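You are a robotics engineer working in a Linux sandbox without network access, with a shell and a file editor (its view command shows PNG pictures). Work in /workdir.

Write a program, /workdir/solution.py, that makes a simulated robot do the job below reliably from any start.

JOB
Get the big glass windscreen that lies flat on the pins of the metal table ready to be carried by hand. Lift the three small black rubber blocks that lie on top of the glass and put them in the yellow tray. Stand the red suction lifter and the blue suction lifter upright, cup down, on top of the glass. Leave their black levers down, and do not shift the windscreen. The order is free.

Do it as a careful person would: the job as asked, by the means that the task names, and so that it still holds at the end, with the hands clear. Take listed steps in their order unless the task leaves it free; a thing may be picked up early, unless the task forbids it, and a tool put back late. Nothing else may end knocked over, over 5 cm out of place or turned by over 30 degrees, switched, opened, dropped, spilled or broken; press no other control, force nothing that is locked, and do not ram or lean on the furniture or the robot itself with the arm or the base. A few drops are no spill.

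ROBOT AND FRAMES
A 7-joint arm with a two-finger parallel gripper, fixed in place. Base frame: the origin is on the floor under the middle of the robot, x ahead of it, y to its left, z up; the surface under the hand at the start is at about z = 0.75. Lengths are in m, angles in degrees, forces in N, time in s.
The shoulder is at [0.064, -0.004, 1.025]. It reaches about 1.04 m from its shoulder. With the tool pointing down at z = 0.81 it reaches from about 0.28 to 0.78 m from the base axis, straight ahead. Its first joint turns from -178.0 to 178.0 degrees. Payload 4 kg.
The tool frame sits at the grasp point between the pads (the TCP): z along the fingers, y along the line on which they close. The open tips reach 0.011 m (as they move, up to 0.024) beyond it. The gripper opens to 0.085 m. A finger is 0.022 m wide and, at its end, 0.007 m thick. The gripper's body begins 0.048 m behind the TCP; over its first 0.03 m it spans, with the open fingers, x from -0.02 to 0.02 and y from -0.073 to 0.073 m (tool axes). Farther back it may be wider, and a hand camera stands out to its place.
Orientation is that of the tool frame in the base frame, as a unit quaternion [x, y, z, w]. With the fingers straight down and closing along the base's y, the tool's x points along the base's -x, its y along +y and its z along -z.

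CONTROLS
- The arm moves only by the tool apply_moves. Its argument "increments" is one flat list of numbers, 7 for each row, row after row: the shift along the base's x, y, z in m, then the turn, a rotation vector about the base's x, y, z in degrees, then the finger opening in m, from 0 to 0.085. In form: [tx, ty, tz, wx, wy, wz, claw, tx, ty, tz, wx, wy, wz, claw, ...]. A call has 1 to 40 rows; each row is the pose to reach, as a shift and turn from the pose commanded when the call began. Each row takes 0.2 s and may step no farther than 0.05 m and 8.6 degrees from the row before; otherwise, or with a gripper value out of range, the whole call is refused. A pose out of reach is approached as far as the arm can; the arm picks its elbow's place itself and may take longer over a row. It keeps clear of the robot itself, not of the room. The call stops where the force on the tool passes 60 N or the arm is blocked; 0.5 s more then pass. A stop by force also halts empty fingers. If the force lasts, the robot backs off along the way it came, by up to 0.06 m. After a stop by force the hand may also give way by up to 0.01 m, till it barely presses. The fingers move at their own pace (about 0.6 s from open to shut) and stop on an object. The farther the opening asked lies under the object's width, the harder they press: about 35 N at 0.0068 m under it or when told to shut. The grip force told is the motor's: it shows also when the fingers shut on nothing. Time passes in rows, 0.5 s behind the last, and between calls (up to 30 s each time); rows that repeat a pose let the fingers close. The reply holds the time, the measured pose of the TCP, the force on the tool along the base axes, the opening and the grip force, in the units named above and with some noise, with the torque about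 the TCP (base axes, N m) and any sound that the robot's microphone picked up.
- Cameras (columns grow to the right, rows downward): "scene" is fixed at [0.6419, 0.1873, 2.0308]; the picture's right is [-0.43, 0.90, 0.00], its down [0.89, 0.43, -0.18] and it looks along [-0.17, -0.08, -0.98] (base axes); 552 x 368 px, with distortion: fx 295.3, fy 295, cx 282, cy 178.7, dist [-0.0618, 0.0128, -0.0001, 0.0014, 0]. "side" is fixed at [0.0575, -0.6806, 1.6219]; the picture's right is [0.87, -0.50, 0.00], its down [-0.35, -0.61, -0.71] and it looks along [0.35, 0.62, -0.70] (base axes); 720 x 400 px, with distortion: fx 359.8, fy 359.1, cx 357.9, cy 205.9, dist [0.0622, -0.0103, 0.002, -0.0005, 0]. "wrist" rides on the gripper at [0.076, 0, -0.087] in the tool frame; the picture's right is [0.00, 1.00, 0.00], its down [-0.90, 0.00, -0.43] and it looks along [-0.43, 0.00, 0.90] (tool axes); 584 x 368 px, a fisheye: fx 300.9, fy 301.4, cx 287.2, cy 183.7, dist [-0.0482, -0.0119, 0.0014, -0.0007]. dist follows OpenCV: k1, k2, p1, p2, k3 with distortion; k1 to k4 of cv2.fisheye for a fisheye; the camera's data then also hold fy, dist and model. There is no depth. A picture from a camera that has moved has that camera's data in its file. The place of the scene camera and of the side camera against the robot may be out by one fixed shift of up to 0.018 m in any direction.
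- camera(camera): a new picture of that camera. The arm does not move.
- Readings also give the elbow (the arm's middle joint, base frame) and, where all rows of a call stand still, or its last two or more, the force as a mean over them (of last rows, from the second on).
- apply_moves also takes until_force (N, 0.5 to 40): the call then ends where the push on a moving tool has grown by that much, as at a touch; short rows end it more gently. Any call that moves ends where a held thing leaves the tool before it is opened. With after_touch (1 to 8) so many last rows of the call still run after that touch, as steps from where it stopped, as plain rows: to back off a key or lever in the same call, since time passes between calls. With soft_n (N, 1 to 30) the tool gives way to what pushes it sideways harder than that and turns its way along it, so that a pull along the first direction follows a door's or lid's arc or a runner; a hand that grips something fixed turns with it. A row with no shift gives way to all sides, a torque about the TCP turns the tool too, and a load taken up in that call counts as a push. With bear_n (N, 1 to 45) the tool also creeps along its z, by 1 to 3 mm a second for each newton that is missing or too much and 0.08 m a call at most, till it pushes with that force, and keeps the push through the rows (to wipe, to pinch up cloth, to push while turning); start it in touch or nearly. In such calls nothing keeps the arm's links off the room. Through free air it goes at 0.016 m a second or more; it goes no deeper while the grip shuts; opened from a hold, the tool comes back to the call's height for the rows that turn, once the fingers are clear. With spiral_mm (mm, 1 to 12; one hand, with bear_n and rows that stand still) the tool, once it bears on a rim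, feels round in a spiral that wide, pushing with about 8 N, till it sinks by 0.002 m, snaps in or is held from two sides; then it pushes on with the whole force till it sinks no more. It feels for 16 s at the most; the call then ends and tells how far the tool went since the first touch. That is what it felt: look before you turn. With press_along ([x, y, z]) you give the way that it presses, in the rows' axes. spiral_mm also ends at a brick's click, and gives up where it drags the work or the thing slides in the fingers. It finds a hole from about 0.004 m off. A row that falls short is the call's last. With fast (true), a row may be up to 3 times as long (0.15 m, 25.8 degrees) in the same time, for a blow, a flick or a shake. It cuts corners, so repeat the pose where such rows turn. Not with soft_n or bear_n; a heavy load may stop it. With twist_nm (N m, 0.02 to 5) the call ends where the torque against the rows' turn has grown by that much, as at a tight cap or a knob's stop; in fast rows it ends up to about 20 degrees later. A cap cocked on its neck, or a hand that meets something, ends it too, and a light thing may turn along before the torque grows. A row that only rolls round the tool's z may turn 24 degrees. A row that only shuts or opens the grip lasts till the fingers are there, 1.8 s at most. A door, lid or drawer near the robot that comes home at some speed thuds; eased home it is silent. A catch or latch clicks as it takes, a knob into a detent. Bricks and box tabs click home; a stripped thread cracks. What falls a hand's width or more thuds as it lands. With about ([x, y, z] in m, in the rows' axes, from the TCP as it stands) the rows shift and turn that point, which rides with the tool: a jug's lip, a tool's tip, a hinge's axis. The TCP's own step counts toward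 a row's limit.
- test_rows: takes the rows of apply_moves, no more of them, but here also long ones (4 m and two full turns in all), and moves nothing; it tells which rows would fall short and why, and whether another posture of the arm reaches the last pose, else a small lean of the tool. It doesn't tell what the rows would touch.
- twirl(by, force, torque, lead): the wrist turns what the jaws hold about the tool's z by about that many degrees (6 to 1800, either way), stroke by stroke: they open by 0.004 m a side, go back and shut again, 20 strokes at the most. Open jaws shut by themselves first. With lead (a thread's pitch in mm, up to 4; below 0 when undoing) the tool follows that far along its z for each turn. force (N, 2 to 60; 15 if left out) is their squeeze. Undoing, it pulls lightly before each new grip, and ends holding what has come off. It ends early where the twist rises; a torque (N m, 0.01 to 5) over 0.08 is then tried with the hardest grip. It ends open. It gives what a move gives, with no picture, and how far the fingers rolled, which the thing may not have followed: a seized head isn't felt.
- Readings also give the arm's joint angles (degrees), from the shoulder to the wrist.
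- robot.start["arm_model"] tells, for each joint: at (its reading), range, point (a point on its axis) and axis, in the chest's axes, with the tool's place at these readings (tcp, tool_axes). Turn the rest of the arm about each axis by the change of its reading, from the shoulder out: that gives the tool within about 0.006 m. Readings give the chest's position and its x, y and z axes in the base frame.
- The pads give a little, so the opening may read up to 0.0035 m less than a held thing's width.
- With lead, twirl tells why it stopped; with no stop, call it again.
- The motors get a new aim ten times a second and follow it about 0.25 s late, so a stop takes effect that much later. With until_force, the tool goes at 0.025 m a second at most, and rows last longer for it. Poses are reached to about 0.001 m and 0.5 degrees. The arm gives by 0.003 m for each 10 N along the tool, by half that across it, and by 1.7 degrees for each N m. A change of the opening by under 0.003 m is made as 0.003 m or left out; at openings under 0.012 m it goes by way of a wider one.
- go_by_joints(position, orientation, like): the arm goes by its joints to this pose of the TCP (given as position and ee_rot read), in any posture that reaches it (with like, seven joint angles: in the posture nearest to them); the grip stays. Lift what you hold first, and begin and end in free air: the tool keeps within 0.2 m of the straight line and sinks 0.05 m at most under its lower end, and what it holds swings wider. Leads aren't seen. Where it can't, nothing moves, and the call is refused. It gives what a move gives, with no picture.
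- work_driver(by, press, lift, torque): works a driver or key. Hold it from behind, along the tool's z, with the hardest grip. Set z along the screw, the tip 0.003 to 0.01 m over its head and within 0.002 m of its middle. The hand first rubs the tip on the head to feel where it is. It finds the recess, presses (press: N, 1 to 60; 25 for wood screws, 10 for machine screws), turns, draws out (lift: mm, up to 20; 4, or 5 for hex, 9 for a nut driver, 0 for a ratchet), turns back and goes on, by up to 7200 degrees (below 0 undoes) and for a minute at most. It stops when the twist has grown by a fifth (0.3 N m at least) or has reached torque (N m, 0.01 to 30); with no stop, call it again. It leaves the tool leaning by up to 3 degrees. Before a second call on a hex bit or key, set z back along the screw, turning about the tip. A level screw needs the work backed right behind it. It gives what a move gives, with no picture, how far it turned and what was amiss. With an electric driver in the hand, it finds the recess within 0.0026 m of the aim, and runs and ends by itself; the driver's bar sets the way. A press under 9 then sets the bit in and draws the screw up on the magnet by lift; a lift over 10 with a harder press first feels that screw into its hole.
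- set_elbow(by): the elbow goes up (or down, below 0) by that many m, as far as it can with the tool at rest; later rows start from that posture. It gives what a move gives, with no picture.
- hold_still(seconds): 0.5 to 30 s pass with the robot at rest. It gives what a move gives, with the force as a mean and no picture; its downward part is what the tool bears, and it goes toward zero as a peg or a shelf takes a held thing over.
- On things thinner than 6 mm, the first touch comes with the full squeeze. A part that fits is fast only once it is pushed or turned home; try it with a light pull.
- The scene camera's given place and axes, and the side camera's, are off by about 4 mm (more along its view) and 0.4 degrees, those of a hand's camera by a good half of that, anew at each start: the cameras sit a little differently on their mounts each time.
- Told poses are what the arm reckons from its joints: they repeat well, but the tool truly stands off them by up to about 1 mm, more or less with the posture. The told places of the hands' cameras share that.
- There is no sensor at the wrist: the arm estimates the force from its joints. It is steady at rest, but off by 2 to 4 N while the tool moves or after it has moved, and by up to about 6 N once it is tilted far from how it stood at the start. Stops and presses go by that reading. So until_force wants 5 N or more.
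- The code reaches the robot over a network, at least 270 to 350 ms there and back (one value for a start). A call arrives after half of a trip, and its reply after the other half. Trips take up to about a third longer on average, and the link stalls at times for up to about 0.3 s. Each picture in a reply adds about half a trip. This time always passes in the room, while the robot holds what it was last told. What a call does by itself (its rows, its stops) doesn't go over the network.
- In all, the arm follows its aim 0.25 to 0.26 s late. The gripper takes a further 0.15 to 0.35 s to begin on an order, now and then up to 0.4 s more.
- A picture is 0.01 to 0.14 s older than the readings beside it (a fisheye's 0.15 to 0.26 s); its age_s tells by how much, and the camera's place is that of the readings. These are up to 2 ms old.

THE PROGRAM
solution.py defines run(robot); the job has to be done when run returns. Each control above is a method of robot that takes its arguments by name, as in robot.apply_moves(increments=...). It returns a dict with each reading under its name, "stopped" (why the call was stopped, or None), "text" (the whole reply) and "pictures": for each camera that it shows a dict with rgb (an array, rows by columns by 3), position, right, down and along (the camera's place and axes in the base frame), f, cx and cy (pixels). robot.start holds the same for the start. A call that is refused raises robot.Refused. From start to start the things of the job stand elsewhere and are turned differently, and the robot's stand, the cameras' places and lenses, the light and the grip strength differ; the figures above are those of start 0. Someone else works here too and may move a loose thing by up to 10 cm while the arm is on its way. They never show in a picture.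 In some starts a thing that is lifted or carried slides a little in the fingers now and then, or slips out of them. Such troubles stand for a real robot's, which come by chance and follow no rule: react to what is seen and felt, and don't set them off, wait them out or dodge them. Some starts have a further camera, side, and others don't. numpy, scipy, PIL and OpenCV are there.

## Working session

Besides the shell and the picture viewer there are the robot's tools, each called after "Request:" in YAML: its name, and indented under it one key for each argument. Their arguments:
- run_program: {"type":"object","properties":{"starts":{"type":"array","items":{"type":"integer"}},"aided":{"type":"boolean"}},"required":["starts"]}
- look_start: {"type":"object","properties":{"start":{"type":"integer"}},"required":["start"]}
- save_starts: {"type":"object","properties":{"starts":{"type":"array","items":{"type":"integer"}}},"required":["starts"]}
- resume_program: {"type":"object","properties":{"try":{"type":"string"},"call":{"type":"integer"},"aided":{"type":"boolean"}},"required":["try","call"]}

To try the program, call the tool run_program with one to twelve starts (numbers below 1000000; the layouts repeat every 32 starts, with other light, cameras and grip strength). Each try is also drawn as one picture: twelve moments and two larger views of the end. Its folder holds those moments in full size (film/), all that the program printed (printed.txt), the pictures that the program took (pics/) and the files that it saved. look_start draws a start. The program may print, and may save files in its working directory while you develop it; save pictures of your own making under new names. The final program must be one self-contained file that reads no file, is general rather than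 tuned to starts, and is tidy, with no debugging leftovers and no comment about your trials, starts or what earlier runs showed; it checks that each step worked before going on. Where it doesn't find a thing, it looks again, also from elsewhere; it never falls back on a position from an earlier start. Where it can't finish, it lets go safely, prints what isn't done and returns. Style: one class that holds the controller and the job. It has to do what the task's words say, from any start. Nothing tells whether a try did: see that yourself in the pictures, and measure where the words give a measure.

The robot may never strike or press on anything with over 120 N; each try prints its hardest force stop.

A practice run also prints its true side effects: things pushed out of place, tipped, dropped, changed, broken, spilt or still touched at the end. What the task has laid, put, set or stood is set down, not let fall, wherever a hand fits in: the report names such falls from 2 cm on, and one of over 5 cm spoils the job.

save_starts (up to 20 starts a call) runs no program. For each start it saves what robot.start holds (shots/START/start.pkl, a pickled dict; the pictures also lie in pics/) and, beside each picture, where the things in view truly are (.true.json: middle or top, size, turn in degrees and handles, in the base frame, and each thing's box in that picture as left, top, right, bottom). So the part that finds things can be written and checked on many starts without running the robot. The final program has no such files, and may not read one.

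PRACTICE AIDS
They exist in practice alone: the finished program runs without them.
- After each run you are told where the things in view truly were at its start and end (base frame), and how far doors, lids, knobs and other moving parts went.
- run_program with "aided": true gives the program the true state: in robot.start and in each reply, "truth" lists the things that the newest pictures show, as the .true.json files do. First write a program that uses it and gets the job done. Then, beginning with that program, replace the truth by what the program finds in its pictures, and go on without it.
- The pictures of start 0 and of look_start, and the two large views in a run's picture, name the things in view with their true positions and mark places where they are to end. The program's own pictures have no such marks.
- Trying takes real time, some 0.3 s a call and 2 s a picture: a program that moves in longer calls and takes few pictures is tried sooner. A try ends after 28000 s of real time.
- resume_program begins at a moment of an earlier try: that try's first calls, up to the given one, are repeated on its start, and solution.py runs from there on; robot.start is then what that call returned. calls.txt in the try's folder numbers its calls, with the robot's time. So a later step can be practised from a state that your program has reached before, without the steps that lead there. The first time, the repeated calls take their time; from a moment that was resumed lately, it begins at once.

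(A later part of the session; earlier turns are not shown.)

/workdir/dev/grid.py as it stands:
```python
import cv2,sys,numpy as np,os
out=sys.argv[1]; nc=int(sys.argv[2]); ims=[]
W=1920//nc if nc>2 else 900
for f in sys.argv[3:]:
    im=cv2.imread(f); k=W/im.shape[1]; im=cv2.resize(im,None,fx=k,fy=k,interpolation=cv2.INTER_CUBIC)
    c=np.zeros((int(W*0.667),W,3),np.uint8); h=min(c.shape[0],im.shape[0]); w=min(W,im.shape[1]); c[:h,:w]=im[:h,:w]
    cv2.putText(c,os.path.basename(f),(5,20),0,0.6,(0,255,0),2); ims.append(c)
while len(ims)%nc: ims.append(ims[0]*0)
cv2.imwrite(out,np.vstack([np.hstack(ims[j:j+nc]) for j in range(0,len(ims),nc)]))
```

Request:
run_program:
  starts: [37,38,39,40,41,42,43,44,45,46,59,63]

```text
start 37: the program ran to its end; ended at 249 s after 103 calls; force stops 0; side effects: none; picture: runs/011_start37/film.png
truly, at the start (base frame, m): spacer block middle [0.68, 0.07, 0.982], turned 180.0 degrees; kit tray top [0.396, -0.031, 0.754], turned 79.0 degrees; spacer block middle [0.7, 0.17, 0.982], turned 180.0 degrees; spacer block middle [0.66, -0.051, 0.979], turned 180.0 degrees; suction lifter middle [0.418, 0.509, 0.798], turned -121.0 degrees; black-edged windscreen middle [1.027, 0.106, 0.937], turned 180.0 degrees; suction lifter middle [0.376, -0.307, 0.798], turned 64.0 degrees; near stop roller middle [0.544, 0.21, 0.901], turned to 0.0 degrees (shut 0.0, open 360.0); red lifter lever middle [0.395, 0.523, 0.787], turned to -0.0 degrees (shut 0.0, open 52.0)
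truly, at the end (base frame, m): spacer block middle [0.386, -0.084, 0.76], turned 64.0 degrees; kit tray top [0.396, -0.031, 0.754], turned 79.0 degrees; spacer block middle [0.402, -0.004, 0.76], turned 64.0 degrees; spacer block middle [0.371, 0.03, 0.76], turned -56.0 degrees; suction lifter middle [0.788, 0.243, 1.023], turned 165.0 degrees; black-edged windscreen middle [1.027, 0.106, 0.937], turned 180.0 degrees; suction lifter middle [0.806, -0.082, 1.021], turned -165.0 degrees; far stop roller middle [0.544, -0.16, 0.901], turned to 0.0 degrees (shut 0.0, open 360.0); blue lifter lever middle [0.799, -0.055, 1.01], turned to -0.0 degrees (shut 0.0, open 52.0); near stop roller middle [0.544, 0.21, 0.901], turned to 0.0 degrees (shut 0.0, open 360.0)
truly, parts that move: near stop roller turns from 0 (shut) to 360 (open) degrees: 0 at the start, 0 to 0 on the way, 0 at the end; red lifter lever turns from 0 (shut) to 52 (open) degrees: -0 at the start, -0 to -0 on the way, -0 at the end; far stop roller turns from 0 (shut) to 360 (open) degrees: 0 at the start, 0 to 0 on the way, 0 at the end; blue lifter lever turns from 0 (shut) to 52 (open) degrees: -0 at the start, -0 to -0 on the way, -0 at the end
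Done: the blocks lie in the tray and both lifters stand on the glass.

start 38: the program ran to its end; ended at 282 s after 116 calls; force stops 0; side effects: none; picture: runs/011_start38/film.png
truly, at the start (base frame, m): spacer block middle [0.63, 0.07, 0.982], turned 180.0 degrees; kit tray top [0.334, 0.076, 0.754], turned -105.0 degrees; spacer block middle [0.65, 0.17, 0.982], turned 180.0 degrees; spacer block middle [0.61, -0.05, 0.979], turned 180.0 degrees; suction lifter middle [0.34, 0.409, 0.798], turned 10.0 degrees; black-edged windscreen middle [0.977, 0.106, 0.937], turned 180.0 degrees; suction lifter middle [0.277, -0.259, 0.798], turned 15.0 degrees; near stop roller middle [0.494, 0.21, 0.901], turned to 0.0 degrees (shut 0.0, open 360.0); far stop roller middle [0.494, -0.16, 0.901], turned to 0.0 degrees (shut 0.0, open 360.0); kit tray middle [0.334, 0.076, 0.767], turned -105.0 degrees
truly, at the end (base frame, m): spacer block middle [0.346, 0.107, 0.76], turned -30.0 degrees; kit tray top [0.334, 0.076, 0.754], turned -105.0 degrees; spacer block middle [0.329, 0.056, 0.76], turned 60.0 degrees; spacer block middle [0.359, 0.015, 0.76], turned -60.0 degrees; suction lifter middle [0.756, 0.293, 1.021], turned -60.0 degrees; black-edged windscreen middle [0.977, 0.106, 0.937], turned 180.0 degrees; suction lifter middle [0.776, -0.073, 1.021], turned -45.0 degrees; far stop roller middle [0.494, -0.16, 0.901], turned to 0.0 degrees (shut 0.0, open 360.0); blue lifter lever middle [0.757, -0.092, 1.009], turned to -0.0 degrees (shut 0.0, open 52.0); near stop roller middle [0.494, 0.21, 0.901], turned to 0.0 degrees (shut 0.0, open 360.0)
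truly, parts that move: near stop roller turns from 0 (shut) to 360 (open) degrees: 0 at the start, 0 to 0 on the way, 0 at the end; far stop roller turns from 0 (shut) to 360 (open) degrees: 0 at the start, 0 to 0 on the way, 0 at the end; red lifter lever turns from 0 (shut) to 52 (open) degrees: -0 at the start, -0 to -0 on the way, -0 at the end; blue lifter lever turns from 0 (shut) to 52 (open) degrees: -0 at the start, -0 to -0 on the way, -0 at the end
Setback: the red lifter slipped out of the fingers.
Done: the blocks lie in the tray and both lifters stand on the glass.

start 39: the program ran to its end; ended at 572 s after 234 calls; force stops 0; side effects: lifter tipped; lifter tipped; kit tray was pushed out of place; lifter was dropped, not set down; suction lifter was let fall 11 cm into its place; picture: runs/011_start39/film.png
truly, at the start (base frame, m): spacer block middle [0.68, 0.02, 0.982], turned 180.0 degrees; kit tray top [0.334, 0.073, 0.754], turned 13.0 degrees; spacer block middle [0.7, 0.12, 0.982], turned 180.0 degrees; spacer block middle [0.66, -0.101, 0.979], turned 180.0 degrees; suction lifter middle [0.403, 0.401, 0.798], turned -84.0 degrees; black-edged windscreen middle [1.027, 0.056, 0.937], turned 180.0 degrees; suction lifter middle [0.34, -0.191, 0.798], turned -27.0 degrees; near stop roller middle [0.544, 0.16, 0.901], turned to 0.0 degrees (shut 0.0, open 360.0); red lifter lever middle [0.376, 0.398, 0.787], turned to -0.0 degrees (shut 0.0, open 52.0); kit tray middle [0.334, 0.073, 0.767], turned 13.0 degrees
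truly, at the end (base frame, m): spacer block middle [0.293, 0.139, 0.76], turned 70.0 degrees; kit tray top [0.311, 0.164, 0.754], turned 40.0 degrees; spacer block middle [0.336, 0.171, 0.76], turned -4.0 degrees; spacer block middle [0.38, 0.165, 0.76], turned -7.0 degrees; suction lifter middle [0.572, 0.487, 0.78], turned 80.0 degrees; black-edged windscreen middle [1.027, 0.056, 0.937], turned 180.0 degrees; suction lifter middle [0.45, 0.082, 0.78], turned -70.0 degrees; far stop roller middle [0.544, -0.21, 0.901], turned to 0.0 degrees (shut 0.0, open 360.0); near stop roller middle [0.544, 0.16, 0.901], turned to 0.0 degrees (shut 0.0, open 360.0)
truly, parts that move: near stop roller turns from 0 (shut) to 360 (open) degrees: 0 at the start, 0 to 0 on the way, 0 at the end; red lifter lever turns from 0 (shut) to 52 (open) degrees: -0 at the start, -0 to 0.9 on the way, 0.9 at the end; far stop roller turns from 0 (shut) to 360 (open) degrees: 0 at the start, 0 to 0 on the way, 0 at the end; blue lifter lever turns from 0 (shut) to 52 (open) degrees: -0 at the start, -0 to 0.8 on the way, 0.8 at the end; glass feeler slides from 0 (shut) to 25 (open) mm: 10.8 at the start, 10.8 to 10.8 on the way, 10.8 at the end
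Setback: the red lifter slipped out of the fingers.
Setback: the red lifter wasn't found.
Setback: the blue lifter slipped out of the fingers.
Setback: the blue lifter wasn't found.
Setback: the red lifter wasn't found.
Setback: the blue lifter wasn't found.
Setback: the red lifter wasn't found.
Setback: the blue lifter wasn't found.
Not done: the red lifter wasn't seen standing on the glass.
Not done: the blue lifter wasn't seen standing on the glass.

start 40: the program ran to its end; ended at 286 s after 109 calls; force stops 0; side effects: none; picture: runs/011_start40/film.png
truly, at the start (base frame, m): spacer block middle [0.63, 0.12, 0.982], turned 180.0 degrees; kit tray top [0.284, -0.142, 0.754], turned 43.0 degrees; spacer block middle [0.65, 0.22, 0.982], turned 180.0 degrees; spacer block middle [0.61, 0.0, 0.979], turned 180.0 degrees; suction lifter middle [0.307, 0.208, 0.798], turned -97.0 degrees; black-edged windscreen middle [0.978, 0.156, 0.937], turned 180.0 degrees; suction lifter middle [0.264, -0.393, 0.798], turned -27.0 degrees; near stop roller middle [0.494, 0.26, 0.901], turned to 0.0 degrees (shut 0.0, open 360.0); red lifter lever middle [0.28, 0.211, 0.787], turned to -0.0 degrees (shut 0.0, open 52.0); far stop roller middle [0.494, -0.11, 0.901], turned to 0.0 degrees (shut 0.0, open 360.0)
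truly, at the end (base frame, m): spacer block middle [0.301, -0.125, 0.76], turned -77.0 degrees; kit tray top [0.284, -0.142, 0.754], turned 43.0 degrees; spacer block middle [0.261, -0.162, 0.76], turned 13.0 degrees; spacer block middle [0.351, -0.131, 0.76], turned -78.0 degrees; suction lifter middle [0.756, 0.299, 1.023], turned 0.0 degrees; black-edged windscreen middle [0.978, 0.156, 0.937], turned 180.0 degrees; suction lifter middle [0.775, -0.025, 1.021], turned -45.0 degrees; blue lifter lever middle [0.756, -0.043, 1.008], turned to -0.0 degrees (shut 0.0, open 52.0); far stop roller middle [0.494, -0.11, 0.901], turned to 0.0 degrees (shut 0.0, open 360.0); near stop roller middle [0.494, 0.26, 0.901], turned to 0.0 degrees (shut 0.0, open 360.0); red lifter lever middle [0.756, 0.272, 1.012], turned to -0.0 degrees (shut 0.0, open 52.0)
truly, parts that move: near stop roller turns from 0 (shut) to 360 (open) degrees: 0 at the start, 0 to 0 on the way, 0 at the end; red lifter lever turns from 0 (shut) to 52 (open) degrees: -0 at the start, -0 to -0 on the way, -0 at the end; far stop roller turns from 0 (shut) to 360 (open) degrees: 0 at the start, 0 to 0 on the way, 0 at the end; blue lifter lever turns from 0 (shut) to 52 (open) degrees: -0 at the start, -0 to -0 on the way, -0 at the end
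Done: the blocks lie in the tray and both lifters stand on the glass.

start 41: the program ran to its end; ended at 269 s after 110 calls; force stops 0; side effects: none; picture: runs/011_start41/film.png
truly, at the start (base frame, m): spacer block middle [0.63, 0.07, 0.982], turned 180.0 degrees; kit tray top [0.302, -0.019, 0.754], turned -134.0 degrees; spacer block middle [0.65, 0.17, 0.982], turned 180.0 degrees; spacer block middle [0.61, -0.05, 0.979], turned 180.0 degrees; suction lifter middle [0.345, 0.366, 0.798], turned -115.0 degrees; black-edged windscreen middle [0.977, 0.106, 0.937], turned 180.0 degrees; suction lifter middle [0.404, -0.291, 0.798], turned -9.0 degrees; near stop roller middle [0.494, 0.21, 0.901], turned to 0.0 degrees (shut 0.0, open 360.0)
truly, at the end (base frame, m): spacer block middle [0.32, 0.002, 0.76], turned -43.0 degrees; kit tray top [0.302, -0.019, 0.754], turned -134.0 degrees; spacer block middle [0.282, -0.039, 0.76], turned 32.0 degrees; spacer block middle [0.366, -0.003, 0.76], turned 61.0 degrees; suction lifter middle [0.757, 0.29, 1.021], turned -165.0 degrees; black-edged windscreen middle [0.977, 0.106, 0.937], turned 180.0 degrees; suction lifter middle [0.777, -0.076, 1.021], turned 0.0 degrees; far stop roller middle [0.494, -0.16, 0.901], turned to 0.0 degrees (shut 0.0, open 360.0); blue lifter lever middle [0.777, -0.103, 1.008], turned to -0.0 degrees (shut 0.0, open 52.0); near stop roller middle [0.494, 0.21, 0.901], turned to 0.0 degrees (shut 0.0, open 360.0)
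truly, parts that move: near stop roller turns from 0 (shut) to 360 (open) degrees: 0 at the start, 0 to 0 on the way, 0 at the end; far stop roller turns from 0 (shut) to 360 (open) degrees: 0 at the start, 0 to 0 on the way, 0 at the end; blue lifter lever turns from 0 (shut) to 52 (open) degrees: -0 at the start, -0 to -0 on the way, -0 at the end; red lifter lever turns from 0 (shut) to 52 (open) degrees: -0 at the start, -0 to -0 on the way, -0 at the end
Done: the blocks lie in the tray and both lifters stand on the glass.

start 42: the program ran to its end; ended at 418 s after 173 calls; force stops 0; side effects: lifter tipped; picture: runs/011_start42/film.png
truly, at the start (base frame, m): spacer block middle [0.68, 0.12, 0.982], turned -180.0 degrees; kit tray top [0.338, 0.126, 0.754], turned -80.0 degrees; spacer block middle [0.7, 0.22, 0.982], turned 180.0 degrees; spacer block middle [0.66, 0.0, 0.979], turned -180.0 degrees; suction lifter middle [0.495, 0.526, 0.798], turned 179.0 degrees; black-edged windscreen middle [1.027, 0.156, 0.937], turned -180.0 degrees; suction lifter middle [0.383, -0.342, 0.798], turned 138.0 degrees; far stop roller middle [0.544, -0.11, 0.901], turned to 0.0 degrees (shut 0.0, open 360.0); blue lifter lever middle [0.401, -0.322, 0.787], turned to -0.0 degrees (shut 0.0, open 52.0)
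truly, at the end (base frame, m): spacer block middle [0.344, 0.096, 0.76], turned -50.0 degrees; kit tray top [0.338, 0.126, 0.754], turned -80.0 degrees; spacer block middle [0.335, 0.153, 0.76], turned 84.0 degrees; spacer block middle [0.296, 0.174, 0.76], turned -36.0 degrees; suction lifter middle [0.887, 0.112, 0.805], turned -84.0 degrees; black-edged windscreen middle [1.027, 0.156, 0.937], turned -180.0 degrees; suction lifter middle [0.825, -0.027, 1.021], turned -120.0 degrees; far stop roller middle [0.544, -0.11, 0.901], turned to 0.0 degrees (shut 0.0, open 360.0); blue lifter lever middle [0.801, -0.013, 1.01], turned to -0.0 degrees (shut 0.0, open 52.0); near stop roller middle [0.544, 0.26, 0.901], turned to 0.0 degrees (shut 0.0, open 360.0)
truly, parts that move: far stop roller turns from 0 (shut) to 360 (open) degrees: 0 at the start, 0 to 0 on the way, 0 at the end; blue lifter lever turns from 0 (shut) to 52 (open) degrees: -0 at the start, -0 to -0 on the way, -0 at the end; near stop roller turns from 0 (shut) to 360 (open) degrees: 0 at the start, 0 to 0 on the way, 0 at the end; red lifter lever turns from 0 (shut) to 52 (open) degrees: -0 at the start, -0 to -0 on the way, -0 at the end
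Setback: the red lifter slipped out of the fingers.
Setback: the red lifter wasn't found.
Setback: the red lifter wasn't found.
Setback: the red lifter wasn't found.
Not done: the red lifter wasn't seen standing on the glass.

start 43: the program ran to its end; ended at 314 s after 128 calls; force stops 0; side effects: none; picture: runs/011_start43/film.png
truly, at the start (base frame, m): spacer block middle [0.63, 0.07, 0.982], turned 180.0 degrees; kit tray top [0.273, 0.227, 0.754], turned -59.0 degrees; spacer block middle [0.65, 0.17, 0.982], turned 180.0 degrees; spacer block middle [0.61, -0.05, 0.979], turned 180.0 degrees; suction lifter middle [0.316, 0.456, 0.798], turned -176.0 degrees; black-edged windscreen middle [0.977, 0.106, 0.937], turned 180.0 degrees; suction lifter middle [0.309, -0.19, 0.798], turned -179.0 degrees; near stop roller middle [0.494, 0.21, 0.901], turned to 0.0 degrees (shut 0.0, open 360.0); far stop roller middle [0.494, -0.16, 0.901], turned to 0.0 degrees (shut 0.0, open 360.0)
truly, at the end (base frame, m): spacer block middle [0.261, 0.256, 0.76], turned 16.0 degrees; kit tray top [0.273, 0.227, 0.754], turned -59.0 degrees; spacer block middle [0.287, 0.212, 0.76], turned 92.0 degrees; spacer block middle [0.215, 0.248, 0.76], turned -14.0 degrees; suction lifter middle [0.758, 0.289, 1.021], turned -149.0 degrees; black-edged windscreen middle [0.977, 0.106, 0.937], turned 180.0 degrees; suction lifter middle [0.778, -0.071, 1.021], turned 120.0 degrees; far stop roller middle [0.494, -0.16, 0.901], turned to 0.0 degrees (shut 0.0, open 360.0); blue lifter lever middle [0.801, -0.057, 1.01], turned to -0.0 degrees (shut 0.0, open 52.0); near stop roller middle [0.494, 0.21, 0.901], turned to 0.0 degrees (shut 0.0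, open 360.0)
truly, parts that move: near stop roller turns from 0 (shut) to 360 (open) degrees: 0 at the start, 0 to 0 on the way, 0 at the end; far stop roller turns from 0 (shut) to 360 (open) degrees: 0 at the start, 0 to 0 on the way, 0 at the end; blue lifter lever turns from 0 (shut) to 52 (open) degrees: -0 at the start, -0 to -0 on the way, -0 at the end; red lifter lever turns from 0 (shut) to 52 (open) degrees: -0 at the start, -0 to -0 on the way, -0 at the end
Setback: the tray has moved.
Setback: the tray has moved.
Setback: the red lifter isn't where it was.
Done: the blocks lie in the tray and both lifters stand on the glass.

start 44: the program ran to its end; ended at 291 s after 121 calls; force stops 0; side effects: none; picture: runs/011_start44/film.png
truly, at the start (base frame, m): spacer block middle [0.63, 0.02, 0.982], turned 180.0 degrees; kit tray top [0.302, 0.125, 0.754], turned -2.0 degrees; spacer block middle [0.65, 0.12, 0.982], turned 180.0 degrees; spacer block middle [0.61, -0.1, 0.979], turned 180.0 degrees; suction lifter middle [0.358, 0.439, 0.798], turned -54.0 degrees; black-edged windscreen middle [0.977, 0.056, 0.937], turned 180.0 degrees; suction lifter middle [0.247, -0.331, 0.798], turned -61.0 degrees; near stop roller middle [0.494, 0.16, 0.901], turned to 0.0 degrees (shut 0.0, open 360.0); kit tray middle [0.302, 0.125, 0.767], turned -2.0 degrees
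truly, at the end (base frame, m): spacer block middle [0.332, 0.124, 0.76], turned -31.0 degrees; kit tray top [0.302, 0.125, 0.754], turned -2.0 degrees; spacer block middle [0.277, 0.125, 0.76], turned -16.0 degrees; spacer block middle [0.305, 0.162, 0.76], turned 89.0 degrees; suction lifter middle [0.775, 0.24, 1.021], turned 30.0 degrees; black-edged windscreen middle [0.977, 0.056, 0.937], turned 180.0 degrees; suction lifter middle [0.79, -0.125, 1.021], turned -77.0 degrees; far stop roller middle [0.494, -0.21, 0.901], turned to 0.0 degrees (shut 0.0, open 360.0); blue lifter lever middle [0.763, -0.131, 1.009], turned to -0.0 degrees (shut 0.0, open 52.0); near stop roller middle [0.494, 0.16, 0.901], turned to 0.0 degrees (shut 0.0, open 360.0)
truly, parts that move: near stop roller turns from 0 (shut) to 360 (open) degrees: 0 at the start, 0 to 0 on the way, 0 at the end; far stop roller turns from 0 (shut) to 360 (open) degrees: 0 at the start, 0 to 0 on the way, 0 at the end; red lifter lever turns from 0 (shut) to 52 (open) degrees: -0 at the start, -0 to -0 on the way, -0 at the end; blue lifter lever turns from 0 (shut) to 52 (open) degrees: -0 at the start, -0 to 0.1 on the way, -0 at the end
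Setback: the blue lifter slipped out of the fingers.
Done: the blocks lie in the tray and both lifters stand on the glass.

start 45: the program ran to its end; ended at 279 s after 111 calls; force stops 0; side effects: none; picture: runs/011_start45/film.png
truly, at the start (base frame, m): spacer block middle [0.68, 0.02, 0.982], turned 180.0 degrees; kit tray top [0.376, -0.16, 0.754], turned 92.0 degrees; spacer block middle [0.7, 0.12, 0.982], turned 180.0 degrees; spacer block middle [0.66, -0.101, 0.979], turned 180.0 degrees; suction lifter middle [0.313, 0.253, 0.798], turned 79.0 degrees; black-edged windscreen middle [1.027, 0.056, 0.937], turned 180.0 degrees; suction lifter middle [0.395, -0.576, 0.798], turned 93.0 degrees; near stop roller middle [0.544, 0.16, 0.901], turned to 0.0 degrees (shut 0.0, open 360.0); red lifter lever middle [0.34, 0.248, 0.787], turned to -0.0 degrees (shut 0.0, open 52.0)
truly, at the end (base frame, m): spacer block middle [0.341, -0.215, 0.76], turned 47.0 degrees; kit tray top [0.376, -0.16, 0.754], turned 92.0 degrees; spacer block middle [0.373, -0.129, 0.76], turned 47.0 degrees; spacer block middle [0.375, -0.183, 0.76], turned -103.0 degrees; suction lifter middle [0.79, 0.247, 1.021], turned 164.0 degrees; black-edged windscreen middle [1.027, 0.056, 0.937], turned 180.0 degrees; suction lifter middle [0.808, -0.132, 1.021], turned -180.0 degrees; far stop roller middle [0.544, -0.21, 0.901], turned to 0.0 degrees (shut 0.0, open 360.0); blue lifter lever middle [0.808, -0.104, 1.01], turned to -0.0 degrees (shut 0.0, open 52.0); near stop roller middle [0.544, 0.16, 0.901], turned to 0.0 degrees (shut 0.0, open 360.0)
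truly, parts that move: near stop roller turns from 0 (shut) to 360 (open) degrees: 0 at the start, 0 to 0 on the way, 0 at the end; red lifter lever turns from 0 (shut) to 52 (open) degrees: -0 at the start, -0 to -0 on the way, -0 at the end; far stop roller turns from 0 (shut) to 360 (open) degrees: 0 at the start, 0 to 0 on the way, 0 at the end; blue lifter lever turns from 0 (shut) to 52 (open) degrees: -0 at the start, -0 to -0 on the way, -0 at the end
Done: the blocks lie in the tray and both lifters stand on the glass.

start 46: the program ran to its end; ended at 402 s after 169 calls; force stops 0; side effects: lifter tipped; lifter was dropped, not set down; suction lifter was let fall 9 cm into its place; picture: runs/011_start46/film.png
truly, at the start (base frame, m): spacer block middle [0.63, 0.07, 0.982], turned 180.0 degrees; kit tray top [0.349, 0.186, 0.754], turned -74.0 degrees; spacer block middle [0.65, 0.17, 0.982], turned 180.0 degrees; spacer block middle [0.61, -0.05, 0.979], turned 180.0 degrees; suction lifter middle [0.341, 0.534, 0.798], turned 67.0 degrees; black-edged windscreen middle [0.977, 0.106, 0.937], turned 180.0 degrees; suction lifter middle [0.409, -0.285, 0.798], turned 0.0 degrees; near stop roller middle [0.494, 0.21, 0.901], turned to 0.0 degrees (shut 0.0, open 360.0); kit tray middle [0.349, 0.186, 0.767], turned -74.0 degrees
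truly, at the end (base frame, m): spacer block middle [0.36, 0.162, 0.76], turned -44.0 degrees; kit tray top [0.349, 0.186, 0.754], turned -74.0 degrees; spacer block middle [0.31, 0.206, 0.76], turned 2.0 degrees; spacer block middle [0.38, 0.227, 0.76], turned 2.0 degrees; suction lifter middle [0.429, 0.455, 0.78], turned 33.0 degrees; black-edged windscreen middle [0.977, 0.106, 0.937], turned 180.0 degrees; suction lifter middle [0.757, -0.076, 1.021], turned -179.0 degrees; blue lifter lever middle [0.757, -0.048, 1.01], turned to -0.0 degrees (shut 0.0, open 52.0); far stop roller middle [0.494, -0.16, 0.901], turned to 0.0 degrees (shut 0.0, open 360.0); near stop roller middle [0.494, 0.21, 0.901], turned to 0.0 degrees (shut 0.0, open 360.0)
truly, parts that move: near stop roller turns from 0 (shut) to 360 (open) degrees: 0 at the start, 0 to 0 on the way, 0 at the end; far stop roller turns from 0 (shut) to 360 (open) degrees: 0 at the start, 0 to 0 on the way, 0 at the end; blue lifter lever turns from 0 (shut) to 52 (open) degrees: -0 at the start, -0 to -0 on the way, -0 at the end; red lifter lever turns from 0 (shut) to 52 (open) degrees: -0 at the start, -0 to 0.8 on the way, 0.8 at the end
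Setback: the red lifter slipped out of the fingers.
Setback: the red lifter wasn't found.
Setback: the red lifter wasn't found.
Setback: the red lifter wasn't found.
Not done: the red lifter wasn't seen standing on the glass.

start 59: the program ran to its end; ended at 295 s after 111 calls; force stops 0; side effects: none; picture: runs/011_start59/film.png
truly, at the start (base frame, m): spacer block middle [0.63, -0.13, 0.982], turned 180.0 degrees; kit tray top [0.282, -0.283, 0.754], turned 140.0 degrees; spacer block middle [0.65, -0.03, 0.982], turned 180.0 degrees; spacer block middle [0.61, -0.25, 0.979], turned 180.0 degrees; suction lifter middle [0.401, -0.061, 0.798], turned 23.0 degrees; black-edged windscreen middle [0.977, -0.094, 0.937], turned 180.0 degrees; suction lifter middle [0.334, -0.729, 0.798], turned -176.0 degrees; near stop roller middle [0.494, 0.01, 0.901], turned to 0.0 degrees (shut 0.0, open 360.0); far stop roller middle [0.494, -0.36, 0.901], turned to 0.0 degrees (shut 0.0, open 360.0); red lifter lever middle [0.412, -0.086, 0.787], turned to -0.0 degrees (shut 0.0, open 52.0); kit tray middle [0.282, -0.283, 0.767], turned 140.0 degrees
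truly, at the end (base frame, m): spacer block middle [0.302, -0.301, 0.76], turned 35.0 degrees; kit tray top [0.282, -0.283, 0.754], turned 140.0 degrees; spacer block middle [0.259, -0.266, 0.76], turned -26.0 degrees; spacer block middle [0.301, -0.35, 0.76], turned 95.0 degrees; suction lifter middle [0.758, 0.089, 1.021], turned -30.0 degrees; black-edged windscreen middle [0.977, -0.094, 0.937], turned 180.0 degrees; suction lifter middle [0.757, -0.276, 1.021], turned -165.0 degrees; blue lifter lever middle [0.75, -0.25, 1.01], turned to -0.0 degrees (shut 0.0, open 52.0); near stop roller middle [0.494, 0.01, 0.901], turned to 0.0 degrees (shut 0.0, open 360.0); far stop roller middle [0.494, -0.36, 0.901], turned to 0.0 degrees (shut 0.0, open 360.0); red lifter lever middle [0.744, 0.065, 1.01], turned to -0.0 degrees (shut 0.0, open 52.0)
truly, parts that move: near stop roller turns from 0 (shut) to 360 (open) degrees: 0 at the start, 0 to 0 on the way, 0 at the end; far stop roller turns from 0 (shut) to 360 (open) degrees: 0 at the start, 0 to 0 on the way, 0 at the end; red lifter lever turns from 0 (shut) to 52 (open) degrees: -0 at the start, -0 to -0 on the way, -0 at the end; blue lifter lever turns from 0 (shut) to 52 (open) degrees: -0 at the start, -0 to -0 on the way, -0 at the end
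Done: the blocks lie in the tray and both lifters stand on the glass.

start 63: the program ran to its end; ended at 294 s after 114 calls; force stops 0; side effects: none; picture: runs/011_start63/film.png
truly, at the start (base frame, m): spacer block middle [0.63, 0.02, 0.982], turned 180.0 degrees; kit tray top [0.298, -0.306, 0.754], turned 92.0 degrees; spacer block middle [0.65, 0.12, 0.982], turned 180.0 degrees; spacer block middle [0.61, -0.1, 0.979], turned 180.0 degrees; suction lifter middle [0.319, 0.218, 0.798], turned 145.0 degrees; black-edged windscreen middle [0.977, 0.056, 0.937], turned 180.0 degrees; suction lifter middle [0.25, -0.563, 0.798], turned -142.0 degrees; near stop roller middle [0.494, 0.16, 0.901], turned to 0.0 degrees (shut 0.0, open 360.0); far stop roller middle [0.494, -0.21, 0.901], turned to 0.0 degrees (shut 0.0, open 360.0)
truly, at the end (base frame, m): spacer block middle [0.3, -0.332, 0.76], turned -88.0 degrees; kit tray top [0.298, -0.306, 0.754], turned 92.0 degrees; spacer block middle [0.329, -0.274, 0.76], turned 4.0 degrees; spacer block middle [0.259, -0.277, 0.76], turned -12.0 degrees; suction lifter middle [0.758, 0.199, 1.023], turned 30.0 degrees; black-edged windscreen middle [0.977, 0.056, 0.937], turned 180.0 degrees; suction lifter middle [0.779, -0.125, 1.021], turned -180.0 degrees; far stop roller middle [0.494, -0.21, 0.901], turned to 0.0 degrees (shut 0.0, open 360.0); blue lifter lever middle [0.779, -0.097, 1.01], turned to -0.0 degrees (shut 0.0, open 52.0); near stop roller middle [0.494, 0.16, 0.901], turned to 0.0 degrees (shut 0.0, open 360.0); red lifter lever middle [0.771, 0.175, 1.012], turned to -0.0 degrees (shut 0.0, open 52.0)
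truly, parts that move: near stop roller turns from 0 (shut) to 360 (open) degrees: 0 at the start, 0 to 0 on the way, 0 at the end; far stop roller turns from 0 (shut) to 360 (open) degrees: 0 at the start, 0 to 0 on the way, 0 at the end; red lifter lever turns from 0 (shut) to 52 (open) degrees: -0 at the start, -0 to -0 on the way, -0 at the end; blue lifter lever turns from 0 (shut) to 52 (open) degrees: -0 at the start, -0 to -0 on the way, -0 at the end
Done: the blocks lie in the tray and both lifters stand on the glass.
```

```bash
cd /workdir && for k in 39 42 46 38 44; do echo "== $k $(grep glass runs/011_start$k/log.txt | head -1)"; grep -B5 "slipped out" runs/011_start$k/log.txt | grep -v "see " | sed -e "s/'stopped in row [0-9]*': '[^']*'//; s/; the commanded pose is now the measured one//" | cut -c1-260; done; grep -h "stopped in row\|left the tool" runs/00[56]*/printed.txt | grep "left the tool" | cut -c1-200
```

```text
== 39 [14] glass [1.028 0.055]
[165]   at [0.4029, 0.402, 0.835] F [0.8, -0.7, 1.2] o 0.0524 0.0 q [17.0, 40.6, -26.3, 106.9, -24.3, 21.8, 82.0] apply_moves {'until_force': 9.0} {}
[167]   at [0.4031, 0.4018, 0.8353] F [1.0, -0.83, 1.52] o 0.0216 28.9 q [16.9, 40.5, -26.3, 106.9, -24.3, 21.9, 82.1] apply_moves {} {}
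[169]   at [0.4033, 0.4015, 0.8654] F [-1.2, 1.1, -2.6] o 0.0216 28.8 q [17.9, 36.6, -24.5, 105.7, -25.2, 26.7, 81.0] apply_moves {} {}
[169] choice red None [18.19, 0.77, 1.06, -2.56, -2.9, -29.13]
[174]   at [0.4704, 0.3666, 1.1155] F [-1.1, 0.6, -1.2] o 0.0 23.4 q [26.1, 13.4, -11.8, 86.3, -10.0, 52.6, 25.8] apply_moves {} {'stopped': 'stopped in row 17: the held thing left the tool', 'heard': 'thud', }
Setback: the red lifter slipped out of the fingers.
--
[246]   at [0.3401, -0.1925, 0.834] F [-0.6, 0.5, 0.3] o 0.0528 0.1 q [-16.6, 34.2, -6.9, 115.9, 37.1, 53.7, -47.1] apply_moves {'until_force': 9.0} {}
[248]   at [0.3404, -0.1925, 0.8343] F [-0.54, 0.36, 0.42] o 0.0212 28.4 q [-16.6, 34.2, -6.9, 115.9, 37.0, 53.7, -47.1] apply_moves {} {}
[249]   at [0.3403, -0.1917, 0.8643] F [0.2, 0.3, -3.8] o 0.0212 29.0 q [-17.1, 30.4, -7.8, 114.6, 34.8, 58.0, -43.7] apply_moves {} {}
[249] choice blue None [-9.65, 0.76, 1.06, 112.11, -29.78, 4.14]
[253]   at [0.3525, -0.2062, 1.1144] F [-0.2, 1.9, 0.0] o 0.0 23.5 q [-19.1, 10.8, -9.0, 89.6, 29.0, 92.3, -11.9] apply_moves {} {'stopped': 'stopped in row 13: the held thing left the tool', 'heard': 'thud', }
Setback: the blue lifter slipped out of the fingers.
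== 42 [14] glass [1.027 0.154]
[182]   at [0.5427, 0.5889, 0.834] F [-1.04, -1.86, -0.03] o 0.0211 43.5 q [60.4, 58.3, 4.9, 58.9, 23.3, 42.1, 105.9] apply_moves {} {}
[184]   at [0.5437, 0.5881, 0.8627] F [0.5, -2.6, -5.2] o 0.0211 43.6 q [59.9, 56.4, 3.9, 57.3, 23.1, 45.6, 107.4] apply_moves {} {}
[184] choice red None [22.81, 0.77, 1.06, 155.67, -7.1, 28.75]
[189]   at [0.508, 0.4587, 1.1155] F [0.2, -2.4, -3.6] o 0.0211 44.3 q [46.4, 25.2, -5.1, 69.0, 12.7, 57.6, 140.8] apply_moves {} {}
[191]   at [0.5577, 0.4361, 1.1141] F [-0.6, -1.7, -1.2] o 0.0 35.6 q [39.2, 27.6, -7.0, 65.7, 9.9, 57.1, 149.2] apply_moves {} {'stopped': 'stopped in row 3: the held thing left the tool', 'heard': 'thud, thud', }
Setback: the red lifter slipped out of the fingers.
== 46 [14] glass [0.979 0.109]
[171]   at [0.3401, 0.5378, 0.8339] F [-0.7, 0.9, 0.0] o 0.0524 0.1 q [32.9, 46.4, -30.7, 96.3, 1.2, 19.9, 11.8] apply_moves {'until_force': 9.0} {}
[173]   at [0.3404, 0.5377, 0.834] F [-0.01, 1.1, 0.19] o 0.0212 29.6 q [32.9, 46.4, -30.8, 96.3, 1.2, 19.9, 11.8] apply_moves {} {}
[175]   at [0.3396, 0.5372, 0.8641] F [-1.5, 1.8, -4.7] o 0.022 30.0 q [32.4, 43.3, -31.5, 95.2, 0.5, 23.8, 11.1] apply_moves {} {}
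[175] choice red None [22.69, 0.76, 1.06, -25.65, 13.85, -25.29]
[180]   at [0.4381, 0.4291, 1.1141] F [-0.5, 1.0, 0.6] o 0.0 23.5 q [26.6, 17.0, -22.8, 82.9, -2.1, 52.1, -16.3] apply_moves {} {'stopped': 'stopped in row 17: the held thing left the tool', 'heard': 'thud', }
Setback: the red lifter slipped out of the fingers.
== 38 [14] glass [0.979 0.11 ]
[164]   at [0.3411, 0.4067, 0.8351] F [0.9, -0.6, -3.1] o 0.052 0.2 q [62.6, 35.5, -12.2, 113.5, 67.3, 36.6, 59.9] apply_moves {'until_force': 9.0} {}
[166]   at [0.3408, 0.4075, 0.8352] F [0.44, 0.54, -2.5] o 0.0216 44.0 q [62.6, 35.5, -12.3, 113.5, 67.3, 36.7, 59.9] apply_moves {} {}
[168]   at [0.3404, 0.406, 0.865] F [0.1, 0.0, -5.8] o 0.0216 43.9 q [60.6, 32.0, -15.0, 112.4, 62.1, 39.7, 66.2] apply_moves {} {}
[168] choice red None [19.96, 0.74, 1.06, 160.68, 2.23, 29.98]
[171]   at [0.3409, 0.4061, 0.9879] F [1.7, 0.4, -3.5] o 0.0 35.3 q [53.7, 20.7, -23.5, 102.6, 45.3, 54.0, 88.3] apply_moves {} {'stopped': 'stopped in row 6: the held thing left the tool', }
Setback: the red lifter slipped out of the fingers.
== 44 [14] glass [0.976 0.058]
[210]   at [0.2487, -0.333, 0.835] F [1.83, -0.25, 1.13] o 0.0211 30.1 q [-61.1, 41.6, 11.3, 94.3, -16.6, 69.4, 22.3] apply_moves {} {}
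[212]   at [0.2479, -0.3332, 0.8652] F [-0.2, -1.0, -2.1] o 0.0211 29.8 q [-60.8, 38.7, 11.7, 93.0, -15.8, 73.4, 21.3] apply_moves {} {}
[212] choice blue None [-10.12, 0.73, 1.06, -152.75, 10.64, 21.67]
[217]   at [0.3008, -0.3512, 1.1153] F [-1.2, -0.8, -4.8] o 0.0211 29.7 q [-58.2, 24.0, 20.5, 69.6, -27.8, 103.7, -19.5] apply_moves {} {}
[219]   at [0.39, -0.3653, 1.1148] F [0.5, 0.3, -1.1] o 0.0 24.0 q [-39.2, 14.0, 28.4, 84.2, -29.5, 73.6, -79.6] apply_moves {} {'stopped': 'stopped in row 10: the held thing left the tool', 'heard': 'thud', }
Setback: the blue lifter slipped out of the fingers.
[158]   at [0.4114, 0.3323, 0.9372] F [0.1, -0.8, 0.6] o 0.0 33.4 q [66.1, 21.6, 8.9, 110.8, 38.0, 37.9, -87.4] apply_moves {} {'stopped': 'stopped in row 4: the held thing left the tool; the commande
[218]   at [0.4449, -0.3312, 1.1141] F [1.1, -0.1, -0.9] o 0.0 22.0 q [-32.9, 14.1, 29.8, 86.6, -35.5, 70.1, 22.7] apply_moves {} {'stopped': 'stopped in row 15: the held thing left the tool; the comm
[177]   at [0.42, 0.4626, 0.9724] F [-0.6, -0.9, -0.9] o 0.0 31.3 q [44.1, 35.2, -34.7, 86.3, 54.6, 62.2, -92.2] apply_moves {} {'stopped': 'stopped in row 6: the held thing left the tool; the command
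[163]   at [0.4041, 0.3964, 0.972] F [1.0, 0.7, 0.1] o 0.0 25.7 q [15.4, 26.3, -26.7, 98.2, -19.7, 43.0, -109.4] apply_moves {} {'stopped': 'stopped in row 6: the held thing left the tool; the command
[192]   at [0.5139, 0.3996, 1.1131] F [1.0, 1.0, 0.3] o 0.0 26.2 q [23.8, 25.6, -11.1, 69.1, -17.5, 65.3, 50.9] apply_moves {} {'stopped': 'stopped in row 16: the held thing left the tool; the command
```

View /workdir/runs/011_start39/film.png

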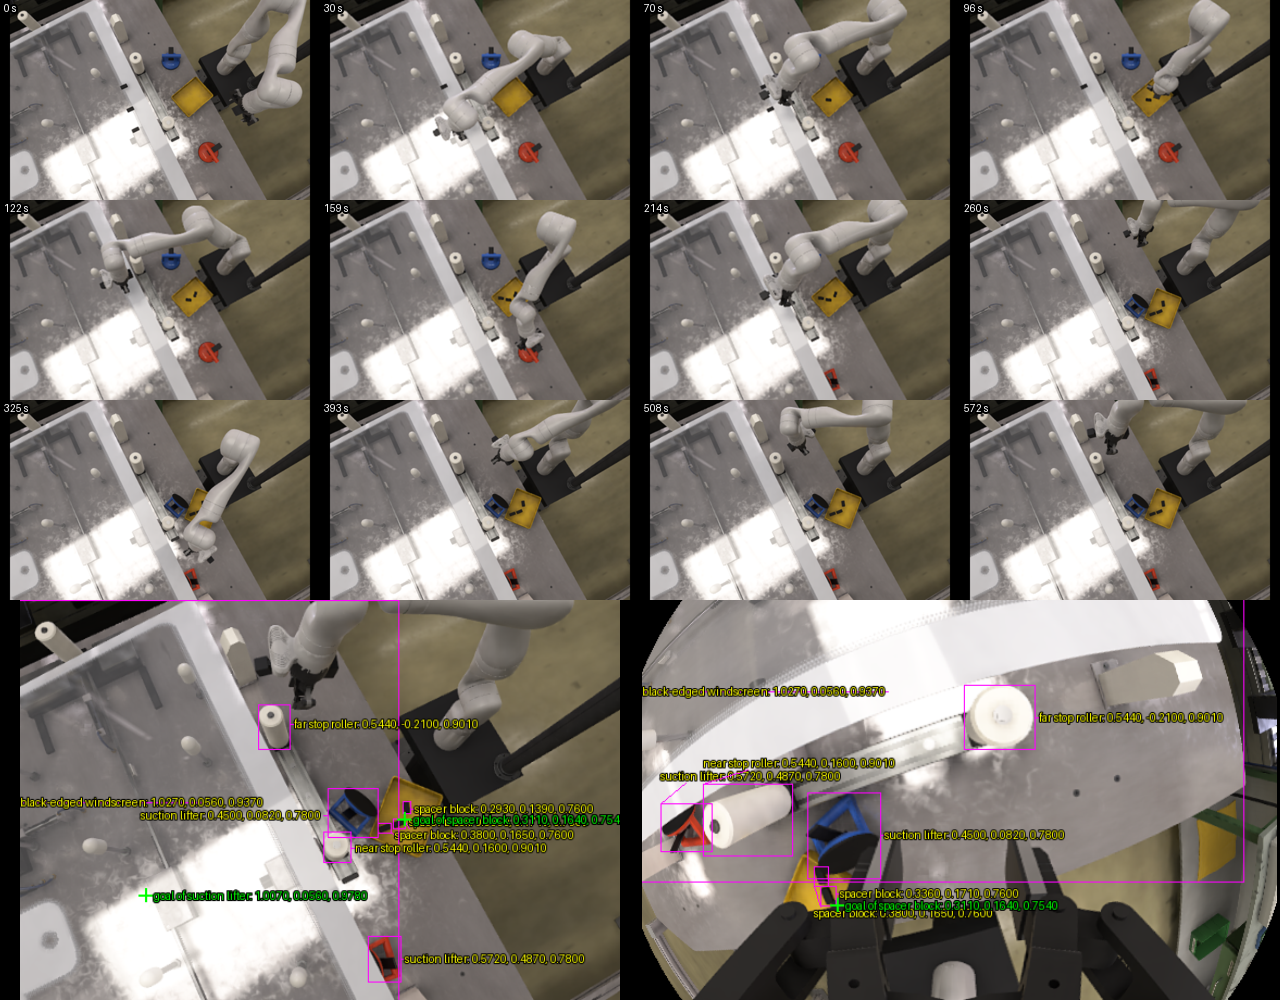

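```bash
cd /workdir && for f in runs/005_start3 runs/006_start6 runs/006_start7 runs/006_start10 runs/006_start9; do echo == $f; grep -E "truth in hand suction|slipped" $f/printed.txt | uniq | cut -c1-110 | awk '{printf "%s | ", $0} END{print ""}' | sed 's/ *truth in hand suction lifter//g' | cut -c1-900; done; python dev/grid.py /tmp/g.png 2 $(ls runs/011_start46/pics/*_wrist.png | sed -n '27,30p')
```

```text
== runs/005_start3
 [-0.019   0.0006  0.0305] 0 [0.78, 0.878] | Trying again: the red lifter slipped out of the fingers. | [-0.0193  0.0007  0.0309] 0 [0.781, 0.878] | [-0.022  -0.0002  0.0342] 3 [1.019, 1.124] | [-0.022  -0.0006  0.034 ] 1 [1.018, 1.119] | [-0.0221 -0.      0.0345] 1 [0.975, 1.075] | [-0.0162 -0.0004  0.0318] 0 [0.779, 0.877] | [-0.0153  0.      0.0321] 1 [1.025, 1.125] | [-0.0183  0.0024  0.0355] 2 [1.014, 1.118] | [-0.0177  0.0027  0.0361] 2 [0.973, 1.076] | 
== runs/006_start6
 [-0.022  -0.0005  0.0305] 0 [0.779, 0.876] | Trying again: the red lifter slipped out of the fingers. | [-0.021  -0.0002  0.03  ] 0 [0.779, 0.877] | [-0.0215 -0.0007  0.03  ] 1 [1.028, 1.127] | [-0.0202 -0.0004  0.0297] 3 [1.019, 1.124] | [-0.0199 -0.0007  0.0301] 3 [0.969, 1.073] | [-0.0165  0.0038  0.0327] 0 [0.78, 0.877] | [-0.0166  0.0036  0.0319] 1 [1.026, 1.126] | [-0.0185  0.0035  0.0317] 3 [1.02, 1.124] | [-0.0181  0.0041  0.0324] 3 [0.969, 1.073] | 
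== runs/006_start7
 [ 0.0152 -0.0001  0.0339] 0 [0.779, 0.876] | Trying again: the red lifter slipped out of the fingers. | [-0.0227 -0.0007  0.0289] 0 [0.779, 0.877] | Trying again: the red lifter slipped out of the fingers. | [-0.0176 -0.0145  0.0297] 0 [0.78, 0.877] | [-0.0177 -0.0142  0.0293] 1 [1.028, 1.126] | [-0.0168 -0.0145  0.03  ] 2 [1.022, 1.124] | [-0.0175 -0.0143  0.0294] 2 [0.971, 1.074] | [0.0081 0.0145 0.0323] 0 [0.78, 0.877] | [0.0086 0.014  0.0316] 1 [1.027, 1.126] | [0.0082 0.014  0.0319] 3 [1.019, 1.124] | [0.0086 0.0143 0.0325] 3 [0.969, 1.074] | 
== runs/006_start10
 [-0.0187 -0.0007  0.0304] 0 [0.78, 0.877] | [-0.0234  0.0012  0.0375] 4 [1.01, 1.119] | [-0.023   0.0007  0.0378] 4 [0.972, 1.08] | [-0.0113  0.014   0.03  ] 1 [0.779, 0.879] | Trying again: the blue lifter slipped out of the fingers. | 
== runs/006_start9
 [-0.0172  0.0107  0.0302] 0 [0.78, 0.877] | [-0.0169  0.0103  0.0297] 1 [1.027, 1.126] | [-0.0177  0.0103  0.0303] 2 [1.021, 1.122] | [-0.0175  0.0105  0.0298] 2 [0.97, 1.072] | [-0.0173  0.0046  0.0323] 0 [0.779, 0.877] | [-0.018   0.0047  0.0325] 1 [1.027, 1.126] | [-0.018   0.0044  0.0323] 3 [1.02, 1.123] | [-0.0173  0.0045  0.0324] 3 [0.97, 1.072] | 
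```

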